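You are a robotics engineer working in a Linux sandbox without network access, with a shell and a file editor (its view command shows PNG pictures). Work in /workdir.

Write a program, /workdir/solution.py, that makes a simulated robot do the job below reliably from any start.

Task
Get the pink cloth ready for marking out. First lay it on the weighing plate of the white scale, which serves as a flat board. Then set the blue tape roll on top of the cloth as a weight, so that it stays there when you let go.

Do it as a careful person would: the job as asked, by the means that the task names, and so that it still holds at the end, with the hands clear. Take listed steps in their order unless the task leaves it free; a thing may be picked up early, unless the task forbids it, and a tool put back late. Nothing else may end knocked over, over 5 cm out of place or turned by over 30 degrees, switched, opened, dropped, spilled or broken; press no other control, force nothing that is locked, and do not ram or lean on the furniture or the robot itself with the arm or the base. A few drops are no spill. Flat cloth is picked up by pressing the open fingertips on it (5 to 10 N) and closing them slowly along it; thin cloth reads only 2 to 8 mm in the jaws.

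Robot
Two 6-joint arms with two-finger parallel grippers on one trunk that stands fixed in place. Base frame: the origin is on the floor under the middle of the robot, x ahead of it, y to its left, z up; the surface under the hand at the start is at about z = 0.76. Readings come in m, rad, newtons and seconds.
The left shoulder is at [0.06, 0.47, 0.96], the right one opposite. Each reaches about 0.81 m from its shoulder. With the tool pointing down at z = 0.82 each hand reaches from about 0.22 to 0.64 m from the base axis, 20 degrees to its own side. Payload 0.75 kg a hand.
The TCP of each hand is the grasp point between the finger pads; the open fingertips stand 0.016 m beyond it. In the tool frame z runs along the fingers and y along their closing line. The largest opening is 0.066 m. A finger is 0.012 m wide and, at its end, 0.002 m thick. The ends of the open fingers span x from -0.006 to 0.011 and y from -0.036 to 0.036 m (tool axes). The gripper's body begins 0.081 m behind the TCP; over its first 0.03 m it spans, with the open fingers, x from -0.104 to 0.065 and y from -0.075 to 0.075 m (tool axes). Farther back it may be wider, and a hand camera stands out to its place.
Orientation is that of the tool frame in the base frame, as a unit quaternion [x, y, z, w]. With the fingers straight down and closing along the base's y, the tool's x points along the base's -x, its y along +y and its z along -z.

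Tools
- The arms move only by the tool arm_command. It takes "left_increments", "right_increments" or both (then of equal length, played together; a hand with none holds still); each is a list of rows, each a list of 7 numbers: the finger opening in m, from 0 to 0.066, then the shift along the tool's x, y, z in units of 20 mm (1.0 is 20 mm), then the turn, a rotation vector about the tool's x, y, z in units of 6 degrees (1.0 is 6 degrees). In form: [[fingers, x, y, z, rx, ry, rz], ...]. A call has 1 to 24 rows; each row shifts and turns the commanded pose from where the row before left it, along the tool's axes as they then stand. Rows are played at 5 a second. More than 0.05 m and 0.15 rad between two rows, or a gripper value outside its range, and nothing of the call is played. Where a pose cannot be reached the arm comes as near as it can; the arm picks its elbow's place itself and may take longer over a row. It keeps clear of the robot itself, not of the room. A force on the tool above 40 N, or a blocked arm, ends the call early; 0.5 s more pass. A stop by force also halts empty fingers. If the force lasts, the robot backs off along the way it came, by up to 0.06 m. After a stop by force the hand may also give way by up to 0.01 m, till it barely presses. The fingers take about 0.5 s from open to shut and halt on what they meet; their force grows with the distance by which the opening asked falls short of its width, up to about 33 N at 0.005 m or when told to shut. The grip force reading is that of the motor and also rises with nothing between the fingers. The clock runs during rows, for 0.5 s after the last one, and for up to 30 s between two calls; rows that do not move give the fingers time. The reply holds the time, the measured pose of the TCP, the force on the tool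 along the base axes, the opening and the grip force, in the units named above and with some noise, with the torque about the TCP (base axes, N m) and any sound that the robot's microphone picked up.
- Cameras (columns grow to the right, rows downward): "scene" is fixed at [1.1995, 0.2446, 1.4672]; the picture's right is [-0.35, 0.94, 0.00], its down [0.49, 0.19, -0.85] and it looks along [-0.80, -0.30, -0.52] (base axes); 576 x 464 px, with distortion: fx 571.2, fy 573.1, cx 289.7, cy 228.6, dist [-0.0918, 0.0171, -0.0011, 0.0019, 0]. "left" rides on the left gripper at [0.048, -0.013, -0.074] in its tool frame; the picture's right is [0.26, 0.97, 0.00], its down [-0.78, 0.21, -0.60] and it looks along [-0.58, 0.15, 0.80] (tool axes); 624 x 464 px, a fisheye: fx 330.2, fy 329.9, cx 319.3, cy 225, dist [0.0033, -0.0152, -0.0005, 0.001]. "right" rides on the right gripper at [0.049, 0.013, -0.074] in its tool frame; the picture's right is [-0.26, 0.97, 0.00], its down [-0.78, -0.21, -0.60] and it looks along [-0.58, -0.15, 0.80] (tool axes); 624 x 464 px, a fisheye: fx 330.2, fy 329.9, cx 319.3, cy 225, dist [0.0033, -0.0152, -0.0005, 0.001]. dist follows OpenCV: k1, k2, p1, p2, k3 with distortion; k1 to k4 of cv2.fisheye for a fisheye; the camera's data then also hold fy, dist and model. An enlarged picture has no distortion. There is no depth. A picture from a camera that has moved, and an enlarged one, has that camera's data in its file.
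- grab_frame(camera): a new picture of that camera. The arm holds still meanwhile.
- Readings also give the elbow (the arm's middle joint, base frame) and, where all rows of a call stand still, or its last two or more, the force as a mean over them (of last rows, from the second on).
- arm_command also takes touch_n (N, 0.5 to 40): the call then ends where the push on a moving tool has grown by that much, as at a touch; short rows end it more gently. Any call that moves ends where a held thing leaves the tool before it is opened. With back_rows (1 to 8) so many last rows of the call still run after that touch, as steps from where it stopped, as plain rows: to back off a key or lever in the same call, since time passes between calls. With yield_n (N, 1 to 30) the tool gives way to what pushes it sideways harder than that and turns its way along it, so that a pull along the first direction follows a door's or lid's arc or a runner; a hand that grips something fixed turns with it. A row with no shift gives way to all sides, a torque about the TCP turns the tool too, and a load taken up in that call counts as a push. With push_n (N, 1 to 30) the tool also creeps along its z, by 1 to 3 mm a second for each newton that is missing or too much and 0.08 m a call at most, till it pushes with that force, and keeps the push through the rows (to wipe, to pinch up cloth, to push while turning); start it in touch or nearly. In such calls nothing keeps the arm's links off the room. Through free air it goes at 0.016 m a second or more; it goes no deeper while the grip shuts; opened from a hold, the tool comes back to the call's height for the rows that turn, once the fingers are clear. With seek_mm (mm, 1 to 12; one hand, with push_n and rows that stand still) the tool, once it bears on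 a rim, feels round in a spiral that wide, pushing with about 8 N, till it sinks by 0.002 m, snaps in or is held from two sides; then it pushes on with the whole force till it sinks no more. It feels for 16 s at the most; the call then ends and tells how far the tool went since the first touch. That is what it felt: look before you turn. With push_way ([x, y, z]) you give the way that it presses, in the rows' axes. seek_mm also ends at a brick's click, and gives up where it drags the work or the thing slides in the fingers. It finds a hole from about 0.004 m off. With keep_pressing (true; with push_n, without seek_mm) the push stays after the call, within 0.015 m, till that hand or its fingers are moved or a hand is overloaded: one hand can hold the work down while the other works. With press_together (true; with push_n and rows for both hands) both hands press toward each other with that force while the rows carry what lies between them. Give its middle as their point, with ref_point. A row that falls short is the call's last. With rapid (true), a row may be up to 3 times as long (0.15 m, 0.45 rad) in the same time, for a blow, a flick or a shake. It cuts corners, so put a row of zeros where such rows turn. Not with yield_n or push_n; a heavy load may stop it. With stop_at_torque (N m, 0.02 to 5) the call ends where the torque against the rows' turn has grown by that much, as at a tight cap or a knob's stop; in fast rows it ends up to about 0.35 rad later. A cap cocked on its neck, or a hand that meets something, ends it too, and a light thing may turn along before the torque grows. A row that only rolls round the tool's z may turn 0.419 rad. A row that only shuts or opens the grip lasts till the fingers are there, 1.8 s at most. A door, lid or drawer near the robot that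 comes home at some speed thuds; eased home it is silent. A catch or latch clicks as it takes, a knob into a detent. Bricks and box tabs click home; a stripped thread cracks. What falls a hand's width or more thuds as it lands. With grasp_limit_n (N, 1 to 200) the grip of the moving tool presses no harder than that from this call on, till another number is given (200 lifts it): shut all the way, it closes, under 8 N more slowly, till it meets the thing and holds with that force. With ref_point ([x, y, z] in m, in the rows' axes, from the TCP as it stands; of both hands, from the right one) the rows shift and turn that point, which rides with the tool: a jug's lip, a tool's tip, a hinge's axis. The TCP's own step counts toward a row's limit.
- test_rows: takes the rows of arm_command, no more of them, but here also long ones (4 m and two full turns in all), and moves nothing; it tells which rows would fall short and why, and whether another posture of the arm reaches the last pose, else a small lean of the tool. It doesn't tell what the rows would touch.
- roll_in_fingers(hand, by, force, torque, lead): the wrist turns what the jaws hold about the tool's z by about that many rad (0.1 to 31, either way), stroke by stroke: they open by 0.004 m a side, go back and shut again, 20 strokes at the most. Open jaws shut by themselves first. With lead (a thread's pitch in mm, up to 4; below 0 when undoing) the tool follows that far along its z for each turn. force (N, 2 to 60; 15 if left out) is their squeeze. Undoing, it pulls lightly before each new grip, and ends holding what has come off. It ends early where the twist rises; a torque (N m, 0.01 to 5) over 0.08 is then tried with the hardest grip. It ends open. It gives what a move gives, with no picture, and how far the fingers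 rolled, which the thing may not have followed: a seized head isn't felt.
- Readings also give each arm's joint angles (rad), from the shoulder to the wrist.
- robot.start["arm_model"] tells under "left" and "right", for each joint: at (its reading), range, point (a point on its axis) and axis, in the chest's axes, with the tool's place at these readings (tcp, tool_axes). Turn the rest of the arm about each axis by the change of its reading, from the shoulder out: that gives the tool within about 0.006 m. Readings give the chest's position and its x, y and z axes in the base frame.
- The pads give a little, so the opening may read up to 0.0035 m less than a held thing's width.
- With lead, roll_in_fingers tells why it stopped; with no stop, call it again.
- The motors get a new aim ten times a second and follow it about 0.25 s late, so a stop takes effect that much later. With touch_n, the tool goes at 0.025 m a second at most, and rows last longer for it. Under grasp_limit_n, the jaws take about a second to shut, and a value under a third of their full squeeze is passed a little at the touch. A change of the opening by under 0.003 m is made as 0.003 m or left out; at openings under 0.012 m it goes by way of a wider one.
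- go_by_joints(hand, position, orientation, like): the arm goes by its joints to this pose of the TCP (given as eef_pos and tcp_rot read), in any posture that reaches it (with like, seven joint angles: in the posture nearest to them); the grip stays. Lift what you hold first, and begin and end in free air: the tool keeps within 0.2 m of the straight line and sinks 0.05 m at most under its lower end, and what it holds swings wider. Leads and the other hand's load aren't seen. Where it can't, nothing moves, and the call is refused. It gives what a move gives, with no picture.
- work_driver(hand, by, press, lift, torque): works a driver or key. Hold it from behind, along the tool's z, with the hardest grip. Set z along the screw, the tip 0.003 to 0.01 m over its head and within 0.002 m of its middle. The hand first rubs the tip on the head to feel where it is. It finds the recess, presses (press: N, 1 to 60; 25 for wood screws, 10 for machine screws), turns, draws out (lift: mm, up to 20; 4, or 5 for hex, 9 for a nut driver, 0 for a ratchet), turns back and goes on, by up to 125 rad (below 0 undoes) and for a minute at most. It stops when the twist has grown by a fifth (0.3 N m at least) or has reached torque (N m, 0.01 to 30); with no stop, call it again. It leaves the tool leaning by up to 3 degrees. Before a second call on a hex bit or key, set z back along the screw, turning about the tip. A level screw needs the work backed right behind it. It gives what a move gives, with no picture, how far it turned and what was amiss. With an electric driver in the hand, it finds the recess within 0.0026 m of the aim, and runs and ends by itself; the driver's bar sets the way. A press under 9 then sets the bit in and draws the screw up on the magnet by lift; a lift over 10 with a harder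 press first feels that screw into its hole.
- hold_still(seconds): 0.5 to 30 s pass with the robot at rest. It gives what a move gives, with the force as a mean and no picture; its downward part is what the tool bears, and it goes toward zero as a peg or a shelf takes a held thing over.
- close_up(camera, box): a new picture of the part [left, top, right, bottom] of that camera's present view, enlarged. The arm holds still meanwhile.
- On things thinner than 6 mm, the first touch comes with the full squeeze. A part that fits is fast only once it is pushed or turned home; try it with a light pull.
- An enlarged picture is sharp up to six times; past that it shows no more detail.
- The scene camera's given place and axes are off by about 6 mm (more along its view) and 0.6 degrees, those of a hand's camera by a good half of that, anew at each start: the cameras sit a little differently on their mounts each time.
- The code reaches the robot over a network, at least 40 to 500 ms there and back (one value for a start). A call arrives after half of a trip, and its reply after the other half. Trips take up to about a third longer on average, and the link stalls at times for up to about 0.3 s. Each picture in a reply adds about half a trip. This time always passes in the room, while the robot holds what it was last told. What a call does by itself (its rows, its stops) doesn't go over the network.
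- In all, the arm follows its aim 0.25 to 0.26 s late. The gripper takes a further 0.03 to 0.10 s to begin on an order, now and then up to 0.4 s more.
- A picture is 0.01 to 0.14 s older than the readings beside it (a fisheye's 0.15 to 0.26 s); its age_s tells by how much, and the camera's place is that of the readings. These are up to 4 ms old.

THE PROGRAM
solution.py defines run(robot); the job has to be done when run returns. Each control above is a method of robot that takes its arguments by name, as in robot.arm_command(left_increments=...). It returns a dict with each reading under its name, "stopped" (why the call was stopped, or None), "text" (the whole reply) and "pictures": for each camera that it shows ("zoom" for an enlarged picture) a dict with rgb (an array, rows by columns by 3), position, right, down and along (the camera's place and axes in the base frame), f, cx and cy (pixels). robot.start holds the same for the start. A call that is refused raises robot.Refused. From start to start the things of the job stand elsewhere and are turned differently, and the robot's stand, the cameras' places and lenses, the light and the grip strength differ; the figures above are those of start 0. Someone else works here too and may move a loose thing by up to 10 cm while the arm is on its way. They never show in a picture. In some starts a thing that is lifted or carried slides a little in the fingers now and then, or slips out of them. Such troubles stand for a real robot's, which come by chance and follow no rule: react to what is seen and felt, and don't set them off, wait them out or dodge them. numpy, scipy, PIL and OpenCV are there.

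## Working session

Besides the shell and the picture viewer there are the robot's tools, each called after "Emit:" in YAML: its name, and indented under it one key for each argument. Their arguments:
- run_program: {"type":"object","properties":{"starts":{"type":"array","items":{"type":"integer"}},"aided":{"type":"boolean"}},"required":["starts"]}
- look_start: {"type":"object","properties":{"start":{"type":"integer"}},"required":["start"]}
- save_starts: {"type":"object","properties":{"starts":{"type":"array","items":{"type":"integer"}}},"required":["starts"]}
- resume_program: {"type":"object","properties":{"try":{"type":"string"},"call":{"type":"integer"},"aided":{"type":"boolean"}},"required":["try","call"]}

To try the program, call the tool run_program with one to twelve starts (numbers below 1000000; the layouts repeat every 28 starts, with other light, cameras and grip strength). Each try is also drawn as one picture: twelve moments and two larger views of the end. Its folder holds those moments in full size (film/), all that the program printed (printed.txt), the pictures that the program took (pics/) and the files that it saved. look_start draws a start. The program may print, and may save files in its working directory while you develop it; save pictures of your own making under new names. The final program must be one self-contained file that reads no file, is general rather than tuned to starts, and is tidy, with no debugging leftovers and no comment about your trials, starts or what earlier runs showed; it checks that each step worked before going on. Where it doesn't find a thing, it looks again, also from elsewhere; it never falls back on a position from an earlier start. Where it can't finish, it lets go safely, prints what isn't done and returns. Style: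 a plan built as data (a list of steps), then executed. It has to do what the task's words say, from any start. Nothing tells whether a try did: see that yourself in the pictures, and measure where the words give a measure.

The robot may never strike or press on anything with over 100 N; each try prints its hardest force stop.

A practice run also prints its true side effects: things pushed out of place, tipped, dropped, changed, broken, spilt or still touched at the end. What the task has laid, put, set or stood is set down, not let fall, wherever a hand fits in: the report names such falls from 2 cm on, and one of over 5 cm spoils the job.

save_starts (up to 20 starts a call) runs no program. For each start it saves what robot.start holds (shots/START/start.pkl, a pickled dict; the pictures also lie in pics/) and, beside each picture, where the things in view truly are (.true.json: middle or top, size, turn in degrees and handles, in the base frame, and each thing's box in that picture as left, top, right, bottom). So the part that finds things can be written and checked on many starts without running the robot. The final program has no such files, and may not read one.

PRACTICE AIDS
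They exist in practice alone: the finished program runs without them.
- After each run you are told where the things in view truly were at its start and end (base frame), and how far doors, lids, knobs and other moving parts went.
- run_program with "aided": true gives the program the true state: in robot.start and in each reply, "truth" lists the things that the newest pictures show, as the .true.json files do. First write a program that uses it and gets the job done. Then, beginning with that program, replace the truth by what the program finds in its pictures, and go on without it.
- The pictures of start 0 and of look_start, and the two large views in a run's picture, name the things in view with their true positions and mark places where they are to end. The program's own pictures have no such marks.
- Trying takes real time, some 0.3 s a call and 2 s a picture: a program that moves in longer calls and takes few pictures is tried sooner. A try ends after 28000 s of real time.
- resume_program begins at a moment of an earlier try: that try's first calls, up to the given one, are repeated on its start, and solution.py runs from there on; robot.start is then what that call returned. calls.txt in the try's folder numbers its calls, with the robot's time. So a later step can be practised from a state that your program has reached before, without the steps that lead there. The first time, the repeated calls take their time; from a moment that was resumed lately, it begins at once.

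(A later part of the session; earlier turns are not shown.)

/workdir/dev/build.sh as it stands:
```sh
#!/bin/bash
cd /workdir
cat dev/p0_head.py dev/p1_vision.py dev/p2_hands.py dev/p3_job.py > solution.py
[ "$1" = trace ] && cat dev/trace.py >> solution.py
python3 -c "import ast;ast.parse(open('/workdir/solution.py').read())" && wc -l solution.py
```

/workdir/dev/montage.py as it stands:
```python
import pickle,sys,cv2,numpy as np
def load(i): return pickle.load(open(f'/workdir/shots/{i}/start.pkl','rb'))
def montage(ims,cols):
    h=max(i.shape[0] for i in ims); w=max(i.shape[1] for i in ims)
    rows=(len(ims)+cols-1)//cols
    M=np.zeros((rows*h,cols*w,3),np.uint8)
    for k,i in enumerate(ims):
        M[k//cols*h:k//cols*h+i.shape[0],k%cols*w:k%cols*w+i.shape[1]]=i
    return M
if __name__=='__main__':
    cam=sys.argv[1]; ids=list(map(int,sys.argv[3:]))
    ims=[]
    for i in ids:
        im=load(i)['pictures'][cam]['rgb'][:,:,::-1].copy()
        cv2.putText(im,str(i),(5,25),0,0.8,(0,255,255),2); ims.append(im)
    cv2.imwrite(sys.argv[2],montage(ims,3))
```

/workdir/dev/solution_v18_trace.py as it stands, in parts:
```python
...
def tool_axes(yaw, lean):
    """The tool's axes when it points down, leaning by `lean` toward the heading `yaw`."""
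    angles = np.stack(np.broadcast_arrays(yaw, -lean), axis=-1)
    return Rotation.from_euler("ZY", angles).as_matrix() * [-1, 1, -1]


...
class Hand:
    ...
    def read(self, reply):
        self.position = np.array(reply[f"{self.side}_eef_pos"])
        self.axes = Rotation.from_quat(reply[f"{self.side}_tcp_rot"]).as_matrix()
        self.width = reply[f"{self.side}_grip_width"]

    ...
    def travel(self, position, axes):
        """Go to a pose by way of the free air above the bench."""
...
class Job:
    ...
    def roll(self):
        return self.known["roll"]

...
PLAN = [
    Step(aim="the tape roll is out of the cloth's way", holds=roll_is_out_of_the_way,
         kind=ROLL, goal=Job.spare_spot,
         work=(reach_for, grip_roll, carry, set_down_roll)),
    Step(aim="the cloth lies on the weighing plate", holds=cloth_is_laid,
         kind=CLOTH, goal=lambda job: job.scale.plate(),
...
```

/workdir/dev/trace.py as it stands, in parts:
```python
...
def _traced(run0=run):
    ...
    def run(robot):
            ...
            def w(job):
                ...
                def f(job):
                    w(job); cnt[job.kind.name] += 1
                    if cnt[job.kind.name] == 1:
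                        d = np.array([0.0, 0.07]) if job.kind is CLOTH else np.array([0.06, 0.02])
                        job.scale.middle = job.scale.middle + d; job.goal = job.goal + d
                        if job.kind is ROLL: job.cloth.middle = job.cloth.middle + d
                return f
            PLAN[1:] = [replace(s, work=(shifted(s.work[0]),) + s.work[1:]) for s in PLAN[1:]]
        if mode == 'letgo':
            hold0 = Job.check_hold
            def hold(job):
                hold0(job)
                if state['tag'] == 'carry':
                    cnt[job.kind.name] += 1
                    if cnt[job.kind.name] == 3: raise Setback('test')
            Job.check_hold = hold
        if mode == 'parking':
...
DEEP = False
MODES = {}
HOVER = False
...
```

Emit:
resume_program:
  try: "031_start215"
  call: 34
  aided: true

```text
start 215: the program ran to its end; ended at 77 s after 17 calls; force stops 1, the hardest at 40 N; side effects: none; picture: runs/032_start215/film.png
truly, at the start (base frame, m): pink cloth middle [0.431, -0.051, 0.778], its own corners [[0.426, -0.045, 0.761], [0.451, -0.069, 0.761], [0.444, -0.045, 0.761], [0.415, -0.038, 0.761]], 31% lying open; kitchen scale pan top [0.344, 0.14, 0.778], turned -90.0 degrees; masking tape middle [0.259, -0.114, 0.772], turned 120.0 degrees; kitchen scale middle [0.326, 0.14, 0.769], turned -90.0 degrees; kitchen scale tare button middle [0.24, 0.085, 0.779], slid to -0.0 (shut 0.0, open 0.002); fan shell middle [0.479, -0.353, 0.824], turned -71.0 degrees; fan shell middle [0.442, -0.348, 0.809], turned -67.0 degrees; fan shell middle [0.35, -0.364, 0.797], turned 31.0 degrees; foam tray middle [0.375, -0.375, 0.785], turned -88.0 degrees; small button middle [0.295, -0.533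, 0.782], turned 15.0 degrees; small button middle [0.275, -0.534, 0.787], turned 100.0 degrees; small button middle [0.277, -0.532, 0.783], turned 53.0 degrees; small button middle [0.303, -0.538, 0.782], turned 32.0 degrees; small button middle [0.292, -0.543, 0.789], turned -38.0 degrees; small button middle [0.253, -0.528, 0.785], turned -121.0 degrees; small button middle [0.285, -0.535, 0.781], turned -62.0 degrees
truly, at the end (base frame, m): pink cloth middle [0.316, 0.121, 0.79], its own corners [[0.319, 0.136, 0.789], [0.324, 0.12, 0.793], [0.338, 0.063, 0.779], [0.278, 0.084, 0.78]], 26% lying open; kitchen scale pan top [0.344, 0.14, 0.778], turned -90.0 degrees; masking tape middle [0.259, -0.114, 0.772], turned 120.0 degrees; fan shell middle [0.35, -0.364, 0.797], turned 31.0 degrees; foam tray middle [0.375, -0.375, 0.785], turned -88.0 degrees; fan shell middle [0.442, -0.348, 0.809], turned -67.0 degrees; fan shell middle [0.479, -0.353, 0.824], turned -71.0 degrees; small button middle [0.275, -0.534, 0.787], turned 100.0 degrees; small button middle [0.253, -0.528, 0.785], turned -121.0 degrees; small button middle [0.295, -0.533, 0.782], turned 15.0 degrees; small button middle [0.277, -0.532, 0.783], turned 53.0 degrees; small button middle [0.262, -0.532, 0.784], turned -106.0 degrees; small button middle [0.292, -0.543, 0.789], turned -38.0 degrees; small button middle [0.285, -0.535, 0.781], turned -62.0 degrees; small button middle [0.267, -0.533, 0.782], turned 1.0 degrees; small button middle [0.303, -0.538, 0.782], turned 32.0 degrees
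truly, parts that move: kitchen scale tare button slides from 0 (shut) to 2 (open) mm: -0 at the start, -0 to -0 on the way, -0 at the end; socket lead turns from 0 (shut) to 105 (open) degrees: -80 at the start, -80 to -80 on the way, -80 at the end; socket lead turns from 0 (shut) to 105 (open) degrees: -80 at the start, -80 to -80 on the way, -80 at the end
down tcp z 0.802 sag -17 [0.34, 0.125, 0.787] open 0.22 top 0.817
open tcp z 0.804 sag -19 [0.321, 0.114, 0.789] open 0.25 top 0.821
end tcp z 0.995 sag 5 [0.316, 0.121, 0.79] open 0.26 top 0.821
```

Emit:
resume_program:
  try: "031_start201"
  call: 38
  aided: true

```text
start 201: the program ran to its end; ended at 73 s after 18 calls; force stops 0; side effects: none; picture: runs/033_start201/film.png
truly, at the start (base frame, m): pink cloth middle [0.431, -0.001, 0.778], its own corners [[0.426, 0.005, 0.761], [0.451, -0.019, 0.761], [0.444, 0.005, 0.761], [0.415, 0.012, 0.761]], 31% lying open; kitchen scale pan top [0.345, 0.19, 0.778], turned -90.0 degrees; masking tape middle [0.257, -0.111, 0.772], turned -8.0 degrees; kitchen scale tare button middle [0.241, 0.135, 0.779], slid to -0.0 (shut 0.0, open 0.002); kitchen scale middle [0.327, 0.19, 0.769], turned -90.0 degrees; fan shell middle [0.442, -0.298, 0.809], turned -67.0 degrees; fan shell middle [0.479, -0.303, 0.824], turned -71.0 degrees; fan shell middle [0.35, -0.314, 0.797], turned 31.0 degrees; foam tray middle [0.375, -0.325, 0.785], turned -88.0 degrees
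truly, at the end (base frame, m): pink cloth middle [0.332, 0.168, 0.79], its own corners [[0.328, 0.185, 0.784], [0.41, 0.109, 0.78], [0.291, 0.125, 0.779], [0.308, 0.188, 0.78]], 28% lying open; kitchen scale pan top [0.345, 0.19, 0.778], turned -90.0 degrees; masking tape middle [0.257, -0.111, 0.772], turned -8.0 degrees; fan shell middle [0.35, -0.314, 0.797], turned 31.0 degrees; foam tray middle [0.375, -0.325, 0.785], turned -88.0 degrees; small button middle [0.275, -0.484, 0.787], turned 100.0 degrees; small button middle [0.295, -0.483, 0.782], turned 15.0 degrees; small button middle [0.292, -0.493, 0.789], turned -38.0 degrees; fan shell middle [0.442, -0.298, 0.809], turned -67.0 degrees; small button middle [0.277, -0.482, 0.783], turned 53.0 degrees; small button middle [0.253, -0.478, 0.785], turned -121.0 degrees; small button middle [0.262, -0.482, 0.784], turned -106.0 degrees; small button middle [0.285, -0.485, 0.781], turned -62.0 degrees; small button middle [0.267, -0.483, 0.782], turned 1.0 degrees; small button middle [0.303, -0.488, 0.782], turned 32.0 degrees; fan shell middle [0.479, -0.303, 0.824], turned -71.0 degrees
truly, parts that move: kitchen scale tare button slides from 0 (shut) to 2 (open) mm: -0 at the start, -0 to -0 on the way, -0 at the end; socket lead turns from 0 (shut) to 105 (open) degrees: -80 at the start, -80 to -80 on the way, -80 at the end; socket lead turns from 0 (shut) to 105 (open) degrees: -80 at the start, -80 to -80 on the way, -80 at the end
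down tcp z 0.797 sag -13 [0.356, 0.179, 0.788] open 0.24 top 0.816
open tcp z 0.797 sag -13 [0.341, 0.163, 0.789] open 0.26 top 0.814
end tcp z 0.995 sag 5 [0.332, 0.168, 0.79] open 0.28 top 0.814
```

Emit:
resume_program:
  try: "031_start204"
  call: 36
  aided: true

```text
start 204: the program ran to its end; ended at 76 s after 17 calls; force stops 0; side effects: none; picture: runs/034_start204/film.png
truly, at the start (base frame, m): pink cloth middle [0.431, -0.151, 0.778], its own corners [[0.426, -0.145, 0.761], [0.451, -0.169, 0.761], [0.444, -0.145, 0.761], [0.415, -0.138, 0.761]], 31% lying open; kitchen scale pan top [0.368, 0.054, 0.778], turned -90.0 degrees; masking tape middle [0.282, -0.232, 0.772], turned -13.0 degrees; fan shell middle [0.479, -0.453, 0.824], turned -71.0 degrees; kitchen scale tare button middle [0.264, -0.001, 0.779], slid to -0.0 (shut 0.0, open 0.002); fan shell middle [0.442, -0.448, 0.809], turned -67.0 degrees; fan shell middle [0.35, -0.464, 0.797], turned 31.0 degrees; kitchen scale middle [0.35, 0.054, 0.769], turned -90.0 degrees; foam tray middle [0.375, -0.475, 0.785], turned -88.0 degrees; small button middle [0.295, -0.633, 0.782], turned 15.0 degrees; small button middle [0.275, -0.634, 0.787], turned 100.0 degrees; small button middle [0.277, -0.632, 0.783], turned 53.0 degrees; small button middle [0.253, -0.628, 0.785], turned -121.0 degrees; small button middle [0.303, -0.638, 0.782], turned 32.0 degrees; small button middle [0.285, -0.635, 0.781], turned -62.0 degrees; small button middle [0.292, -0.643, 0.789], turned -38.0 degrees
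truly, at the end (base frame, m): pink cloth middle [0.365, 0.041, 0.788], its own corners [[0.363, 0.044, 0.782], [0.365, 0.023, 0.779], [0.361, 0.044, 0.786], [0.357, 0.048, 0.779]], 40% lying open; kitchen scale pan top [0.368, 0.054, 0.778], turned -90.0 degrees; masking tape middle [0.282, -0.232, 0.772], turned -13.0 degrees; fan shell middle [0.35, -0.464, 0.797], turned 31.0 degrees; socket lead middle [0.338, 0.456, 0.783], turned to -80.0 degrees (shut 0.0, open 105.0); fan shell middle [0.442, -0.448, 0.809], turned -67.0 degrees; foam tray middle [0.375, -0.475, 0.785], turned -88.0 degrees; wired fan shell middle [0.34, 0.46, 0.777], turned 4.0 degrees; fan shell middle [0.479, -0.453, 0.824], turned -71.0 degrees; passed tote middle [0.335, 0.49, 0.79], turned -92.0 degrees; socket lead middle [0.338, 0.534, 0.783], turned to -80.0 degrees (shut 0.0, open 105.0); wired fan shell middle [0.34, 0.535, 0.777], turned -2.0 degrees; small button middle [0.275, -0.634, 0.787], turned 100.0 degrees; small button middle [0.253, -0.628, 0.785], turned -121.0 degrees; small button middle [0.295, -0.633, 0.782], turned 15.0 degrees; small button middle [0.277, -0.632, 0.783], turned 53.0 degrees
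truly, parts that move: kitchen scale tare button slides from 0 (shut) to 2 (open) mm: -0 at the start, -0 to -0 on the way, -0 at the end; socket lead turns from 0 (shut) to 105 (open) degrees: -80 at the start, -80 to -80 on the way, -80 at the end; socket lead turns from 0 (shut) to 105 (open) degrees: -80 at the start, -80 to -80 on the way, -80 at the end
down tcp z 0.801 sag -12 [0.374, 0.047, 0.789] open 0.23 top 0.815
open tcp z 0.801 sag -12 [0.37, 0.05, 0.788] open 0.4 top 0.814
end tcp z 0.995 sag 5 [0.365, 0.041, 0.788] open 0.4 top 0.814
```

```bash
cd /workdir && cp dev/solution_v17.py solution.py && python3 - <<'E'
import pickle,cv2,numpy as np,sys
sys.path.insert(0,'dev')
from montage import montage
def crop(l,name):
    tag,cam,p,T,tcp=l[:5]; im=p['rgb'][:,:,::-1]
    R=np.array([p['right'],p['down'],p['along']]); q=R@(np.array(T['kitchen scale pan']['top'])-p['position'])
    a=np.arctan2(np.hypot(*q[:2]),q[2]); u,v=p['f']*a*q[:2]/np.hypot(*q[:2])+[p['cx'],p['cy']]; h=125
    c=cv2.getRectSubPix(np.ascontiguousarray(im),(2*h,2*h),(float(u),float(v)))
    k=T['masking tape']; cv2.putText(c,f"{name[4:]} {T['pink cloth']['lies_open']} {k['foot_top_z'][0]} t{k['tilt']}",(3,14),0,0.45,(0,0,255),1); return c
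ims=[]
for r in ('012_start45','014_start45','015_start105','031_start201','031_start209','031_start202','031_start203','031_start204','031_start211','031_start212','031_start213','031_start214'):
    L=pickle.load(open(f'runs/{r}/log.pkl','rb')); ims.append(crop(L[-1],r))
cv2.imwrite('viz/a.png',montage(ims,6))
E
```

```text
(no output)
```

View /workdir/viz/a.png

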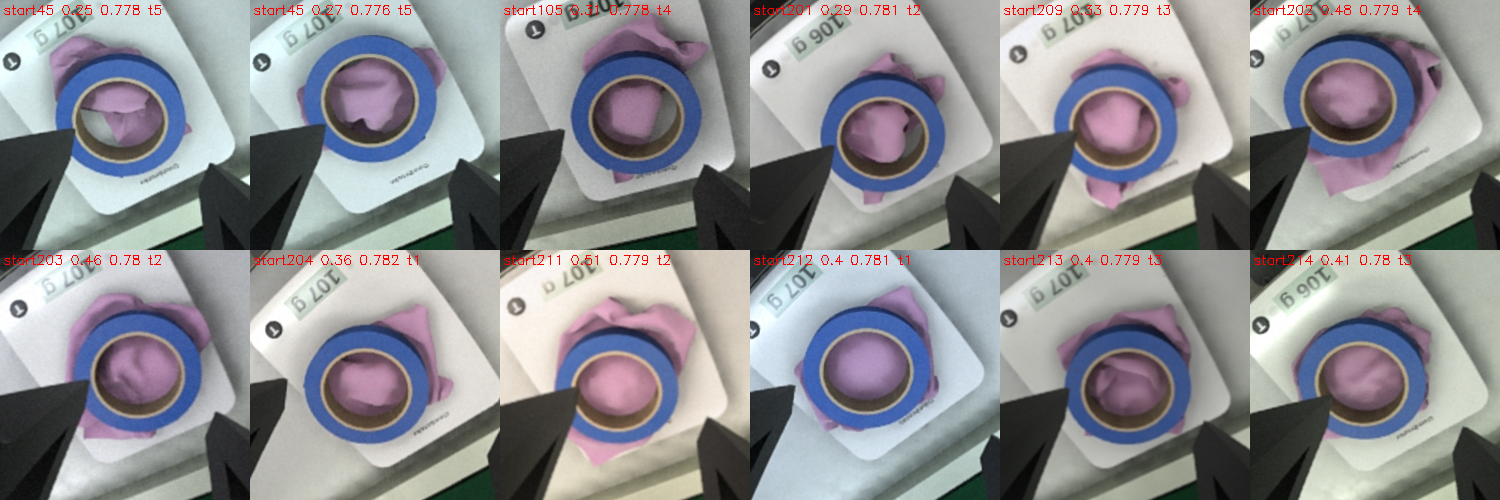

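```bash
cd /workdir && python3 - <<'E'
p='dev/trace.py'; s=open(p).read()
s=s.replace("        if mode == 'letgo':","""        if mode == 'wrong':
            def wrong(w):
                def f(job):
                    w(job); cnt['w'] += 1
                    if cnt['w'] == 1: job.roll.middle = job.roll.middle + 2 * job.grip.side * tool_axes(job.grip.start_yaw, 0)[:2, 1]
                return f
            PLAN[2] = replace(PLAN[2], work=(wrong(PLAN[2].work[0]),) + PLAN[2].work[1:])
        if mode == 'far':
            def far(w):
                def f(job):
                    cnt['w'] += 1
                    if cnt['w'] == 1:
                        h = job.hands[0]; h.travel(np.array([0.55, -0.25, 0.95]), tool_axes(-0.8, 0))
                    w(job)
                return f
            PLAN[2] = replace(PLAN[2], work=(far(PLAN[2].work[0]),) + PLAN[2].work[1:])
        if mode == 'letgo':""")
s=s.replace("MODES = {}","MODES = {(0.4, -0.25): 'wrong', (0.39, -0.25): 'wrong', (0.32, -0.11): 'wrong', (0.29, -0.13): 'far'}")
open(p,'w').write(s)
E
dev/build.sh trace
```

```text
1126 solution.py
```

Emit:
run_program:
  starts: [200,214,213]
  aided: true

```text
start 200: the program ran to its end; ended at 171 s after 131 calls; force stops 0; side effects: none; picture: runs/035_start200/film.png
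truly, at the start (base frame, m): pink cloth middle [0.531, -0.201, 0.778], its own corners [[0.526, -0.195, 0.761], [0.551, -0.219, 0.761], [0.544, -0.195, 0.761], [0.515, -0.188, 0.761]], 31% lying open; kitchen scale pan top [0.483, -0.01, 0.778], turned -90.0 degrees; masking tape middle [0.395, -0.249, 0.772], turned 18.0 degrees; kitchen scale tare button middle [0.379, -0.065, 0.779], slid to -0.0 (shut 0.0, open 0.002); kitchen scale middle [0.465, -0.01, 0.769], turned -90.0 degrees; fan shell middle [0.451, -0.514, 0.797], turned 31.0 degrees; fan shell middle [0.542, -0.498, 0.809], turned -67.0 degrees; foam tray middle [0.475, -0.525, 0.785], turned -88.0 degrees; fan shell middle [0.579, -0.503, 0.824], turned -71.0 degrees; socket lead middle [0.438, 0.406, 0.783], turned to -80.0 degrees (shut 0.0, open 105.0); wired fan shell middle [0.44, 0.41, 0.777], turned 4.0 degrees
truly, at the end (base frame, m): pink cloth middle [0.479, -0.011, 0.783], its own corners [[0.473, -0.009, 0.785], [0.465, 0.003, 0.788], [0.548, -0.006, 0.781], [0.463, -0.021, 0.779]], 34% lying open; kitchen scale pan top [0.483, -0.01, 0.778], turned -90.0 degrees; masking tape middle [0.467, -0.02, 0.797], turned -16.0 degrees; socket lead middle [0.438, 0.406, 0.783], turned to -80.0 degrees (shut 0.0, open 105.0); wired fan shell middle [0.44, 0.41, 0.777], turned 4.0 degrees; passed tote middle [0.435, 0.44, 0.79], turned -92.0 degrees; socket lead middle [0.438, 0.484, 0.783], turned to -80.0 degrees (shut 0.0, open 105.0); wired fan shell middle [0.44, 0.485, 0.777], turned -2.0 degrees; fan shell middle [0.451, -0.514, 0.797], turned 31.0 degrees; foam tray middle [0.475, -0.525, 0.785], turned -88.0 degrees; fan shell middle [0.542, -0.498, 0.809], turned -67.0 degrees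; fan shell middle [0.579, -0.503, 0.824], turned -71.0 degrees; kitchen scale tare button middle [0.379, -0.065, 0.779], slid to -0.0 (shut 0.0, open 0.002); small button middle [0.354, -0.678, 0.785], turned -121.0 degrees; small button middle [0.362, -0.682, 0.784], turned -106.0 degrees; small button middle [0.375, -0.684, 0.787], turned 100.0 degrees
truly, parts that move: kitchen scale tare button slides from 0 (shut) to 2 (open) mm: -0 at the start, -0 to -0 on the way, -0 at the end; socket lead turns from 0 (shut) to 105 (open) degrees: -80 at the start, -80 to -80 on the way, -80 at the end; socket lead turns from 0 (shut) to 105 (open) degrees: -80 at the start, -80 to -80 on the way, -80 at the end; socket lead turns from 0 (shut) to 105 (open) degrees: -80 at the start, -80 to -80 on the way, -80 at the end
Working so that the cloth lies on the weighing plate.
Working so that the tape roll rests on the cloth.
Setback: the fingers have the roll by the wrong side
Working so that the tape roll rests on the cloth.
Done: the cloth lies on the plate with the tape roll on it.

start 214: the program ran to its end; ended at 178 s after 136 calls; force stops 0; side effects: none; picture: runs/035_start214/film.png
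truly, at the start (base frame, m): pink cloth middle [0.481, -0.101, 0.778], its own corners [[0.476, -0.095, 0.761], [0.501, -0.119, 0.761], [0.494, -0.095, 0.761], [0.465, -0.088, 0.761]], 31% lying open; kitchen scale pan top [0.381, 0.09, 0.778], turned -90.0 degrees; masking tape middle [0.316, -0.112, 0.772], turned -32.0 degrees; kitchen scale middle [0.363, 0.09, 0.769], turned -90.0 degrees; kitchen scale tare button middle [0.277, 0.035, 0.779], slid to -0.0 (shut 0.0, open 0.002); fan shell middle [0.4, -0.414, 0.797], turned 31.0 degrees; fan shell middle [0.492, -0.398, 0.809], turned -67.0 degrees; fan shell middle [0.529, -0.403, 0.824], turned -71.0 degrees; foam tray middle [0.425, -0.425, 0.785], turned -88.0 degrees; small button middle [0.303, -0.578, 0.785], turned -121.0 degrees; small button middle [0.325, -0.584, 0.787], turned 100.0 degrees; small button middle [0.345, -0.583, 0.782], turned 15.0 degrees; small button middle [0.327, -0.582, 0.783], turned 53.0 degrees; small button middle [0.312, -0.582, 0.784], turned -106.0 degrees; small button middle [0.317, -0.583, 0.782], turned 1.0 degrees; small button middle [0.335, -0.585, 0.781], turned -62.0 degrees
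truly, at the end (base frame, m): pink cloth middle [0.379, 0.077, 0.782], its own corners [[0.371, 0.079, 0.782], [0.392, 0.068, 0.779], [0.392, 0.089, 0.779], [0.373, 0.08, 0.779]], 42% lying open; kitchen scale pan top [0.381, 0.09, 0.778], turned -90.0 degrees; masking tape middle [0.372, 0.074, 0.794], turned -41.0 degrees; fan shell middle [0.4, -0.414, 0.797], turned 31.0 degrees; foam tray middle [0.425, -0.425, 0.785], turned -88.0 degrees; fan shell middle [0.492, -0.398, 0.809], turned -67.0 degrees; socket lead middle [0.388, 0.506, 0.783], turned to -80.0 degrees (shut 0.0, open 105.0); wired fan shell middle [0.39, 0.51, 0.777], turned 4.0 degrees; fan shell middle [0.529, -0.403, 0.824], turned -71.0 degrees; charging socket middle [0.414, 0.512, 0.77], turned 4.0 degrees; passed tote middle [0.385, 0.54, 0.79], turned -92.0 degrees; small button middle [0.303, -0.578, 0.785], turned -121.0 degrees; small button middle [0.325, -0.584, 0.787], turned 100.0 degrees; small button middle [0.312, -0.582, 0.784], turned -106.0 degrees; small button middle [0.327, -0.582, 0.783], turned 53.0 degrees; small button middle [0.317, -0.583, 0.782], turned 1.0 degrees
truly, parts that move: kitchen scale tare button slides from 0 (shut) to 2 (open) mm: -0 at the start, -0 to -0 on the way, -0 at the end; socket lead turns from 0 (shut) to 105 (open) degrees: -80 at the start, -80 to -80 on the way, -80 at the end; socket lead turns from 0 (shut) to 105 (open) degrees: -80 at the start, -80 to -80 on the way, -80 at the end; socket lead turns from 0 (shut) to 105 (open) degrees: -80 at the start, -80 to -80 on the way, -80 at the end
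Working so that the cloth lies on the weighing plate.
Working so that the tape roll rests on the cloth.
Setback: the fingers have the roll by the wrong side
Working so that the tape roll rests on the cloth.
Done: the cloth lies on the plate with the tape roll on it.

start 213: the program ran to its end; ended at 161 s after 108 calls; force stops 0; side effects: none; picture: runs/035_start213/film.png
truly, at the start (base frame, m): pink cloth middle [0.431, -0.101, 0.778], its own corners [[0.426, -0.095, 0.761], [0.451, -0.119, 0.761], [0.444, -0.095, 0.761], [0.415, -0.088, 0.761]], 31% lying open; kitchen scale pan top [0.368, 0.113, 0.778], turned -90.0 degrees; masking tape middle [0.293, -0.131, 0.772], turned 99.0 degrees; kitchen scale tare button middle [0.264, 0.058, 0.779], slid to -0.0 (shut 0.0, open 0.002); kitchen scale middle [0.35, 0.113, 0.769], turned -90.0 degrees; fan shell middle [0.35, -0.414, 0.797], turned 31.0 degrees; fan shell middle [0.442, -0.398, 0.809], turned -67.0 degrees; fan shell middle [0.479, -0.403, 0.824], turned -71.0 degrees; foam tray middle [0.375, -0.425, 0.785], turned -88.0 degrees
truly, at the end (base frame, m): pink cloth middle [0.371, 0.116, 0.783], its own corners [[0.356, 0.132, 0.797], [0.377, 0.042, 0.78], [0.38, 0.102, 0.779], [0.364, 0.119, 0.783]], 34% lying open; kitchen scale pan top [0.368, 0.113, 0.778], turned -90.0 degrees; masking tape middle [0.375, 0.12, 0.796], turned 120.0 degrees; fan shell middle [0.35, -0.414, 0.797], turned 31.0 degrees; foam tray middle [0.375, -0.425, 0.785], turned -88.0 degrees; fan shell middle [0.442, -0.398, 0.809], turned -67.0 degrees; fan shell middle [0.479, -0.403, 0.824], turned -71.0 degrees; socket lead middle [0.338, 0.506, 0.783], turned to -80.0 degrees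 (shut 0.0, open 105.0); wired fan shell middle [0.34, 0.51, 0.777], turned 4.0 degrees; charging socket middle [0.364, 0.512, 0.77], turned 4.0 degrees; passed tote middle [0.335, 0.54, 0.79], turned -92.0 degrees; small button middle [0.275, -0.584, 0.787], turned 100.0 degrees; small button middle [0.253, -0.578, 0.785], turned -121.0 degrees; small button middle [0.295, -0.583, 0.782], turned 15.0 degrees; small button middle [0.277, -0.582, 0.783], turned 53.0 degrees; small button middle [0.262, -0.582, 0.784], turned -106.0 degrees
truly, parts that move: kitchen scale tare button slides from 0 (shut) to 2 (open) mm: -0 at the start, -0 to -0 on the way, -0 at the end; socket lead turns from 0 (shut) to 105 (open) degrees: -80 at the start, -80 to -80 on the way, -80 at the end; socket lead turns from 0 (shut) to 105 (open) degrees: -80 at the start, -80 to -80 on the way, -80 at the end; socket lead turns from 0 (shut) to 105 (open) degrees: -80 at the start, -80 to -0 on the way, -80 at the end
Working so that the cloth lies on the weighing plate.
Working so that the tape roll rests on the cloth.
Setback: the left hand fell short of its aim
Working so that the tape roll rests on the cloth.
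Done: the cloth lies on the plate with the tape roll on it.
```

```bash
cd /workdir && python3 - <<'E'
import re
p='dev/trace.py'; s=open(p).read(); s=re.sub(r"MODES = \{.*\}\n","MODES = {}\n",s); open(p,'w').write(s)
E
dev/build.sh && cp solution.py dev/solution_v19.py && awk 'length>100{print FNR": "length}' solution.py; grep -n "trace\|truth\|debug\|open(\|pickle" solution.py; grep -n "ease_off\|set_down\|touch_down" solution.py; md5sum solution.py
```

```text
997 solution.py
502:    def touch_down(self, lowest_z):
514:    def set_down(self, lowest_z):
525:    def ease_off(self):
560:            self.ease_off()
561:            self.touch_down(BENCH_Z + 0.018)
562:            self.ease_off()
814:    if not hand.touch_down(job.grip_pose(above=-0.025)[0][2]):
844:    if hand.touch_down(depth_z) and hand.position[2] > depth_z + 0.007:
909:def set_down_roll(job):
916:    if not hand.set_down(job.goal_pose(above=-0.025)[0][2]):
952:         work=(reach_for, grip_roll, carry, set_down_roll)),
958:         work=(reach_for, grip_roll, carry, follow_scale, set_down_roll)),
5854ffdc6c4792a9ed00967b2ce7818f  solution.py
```

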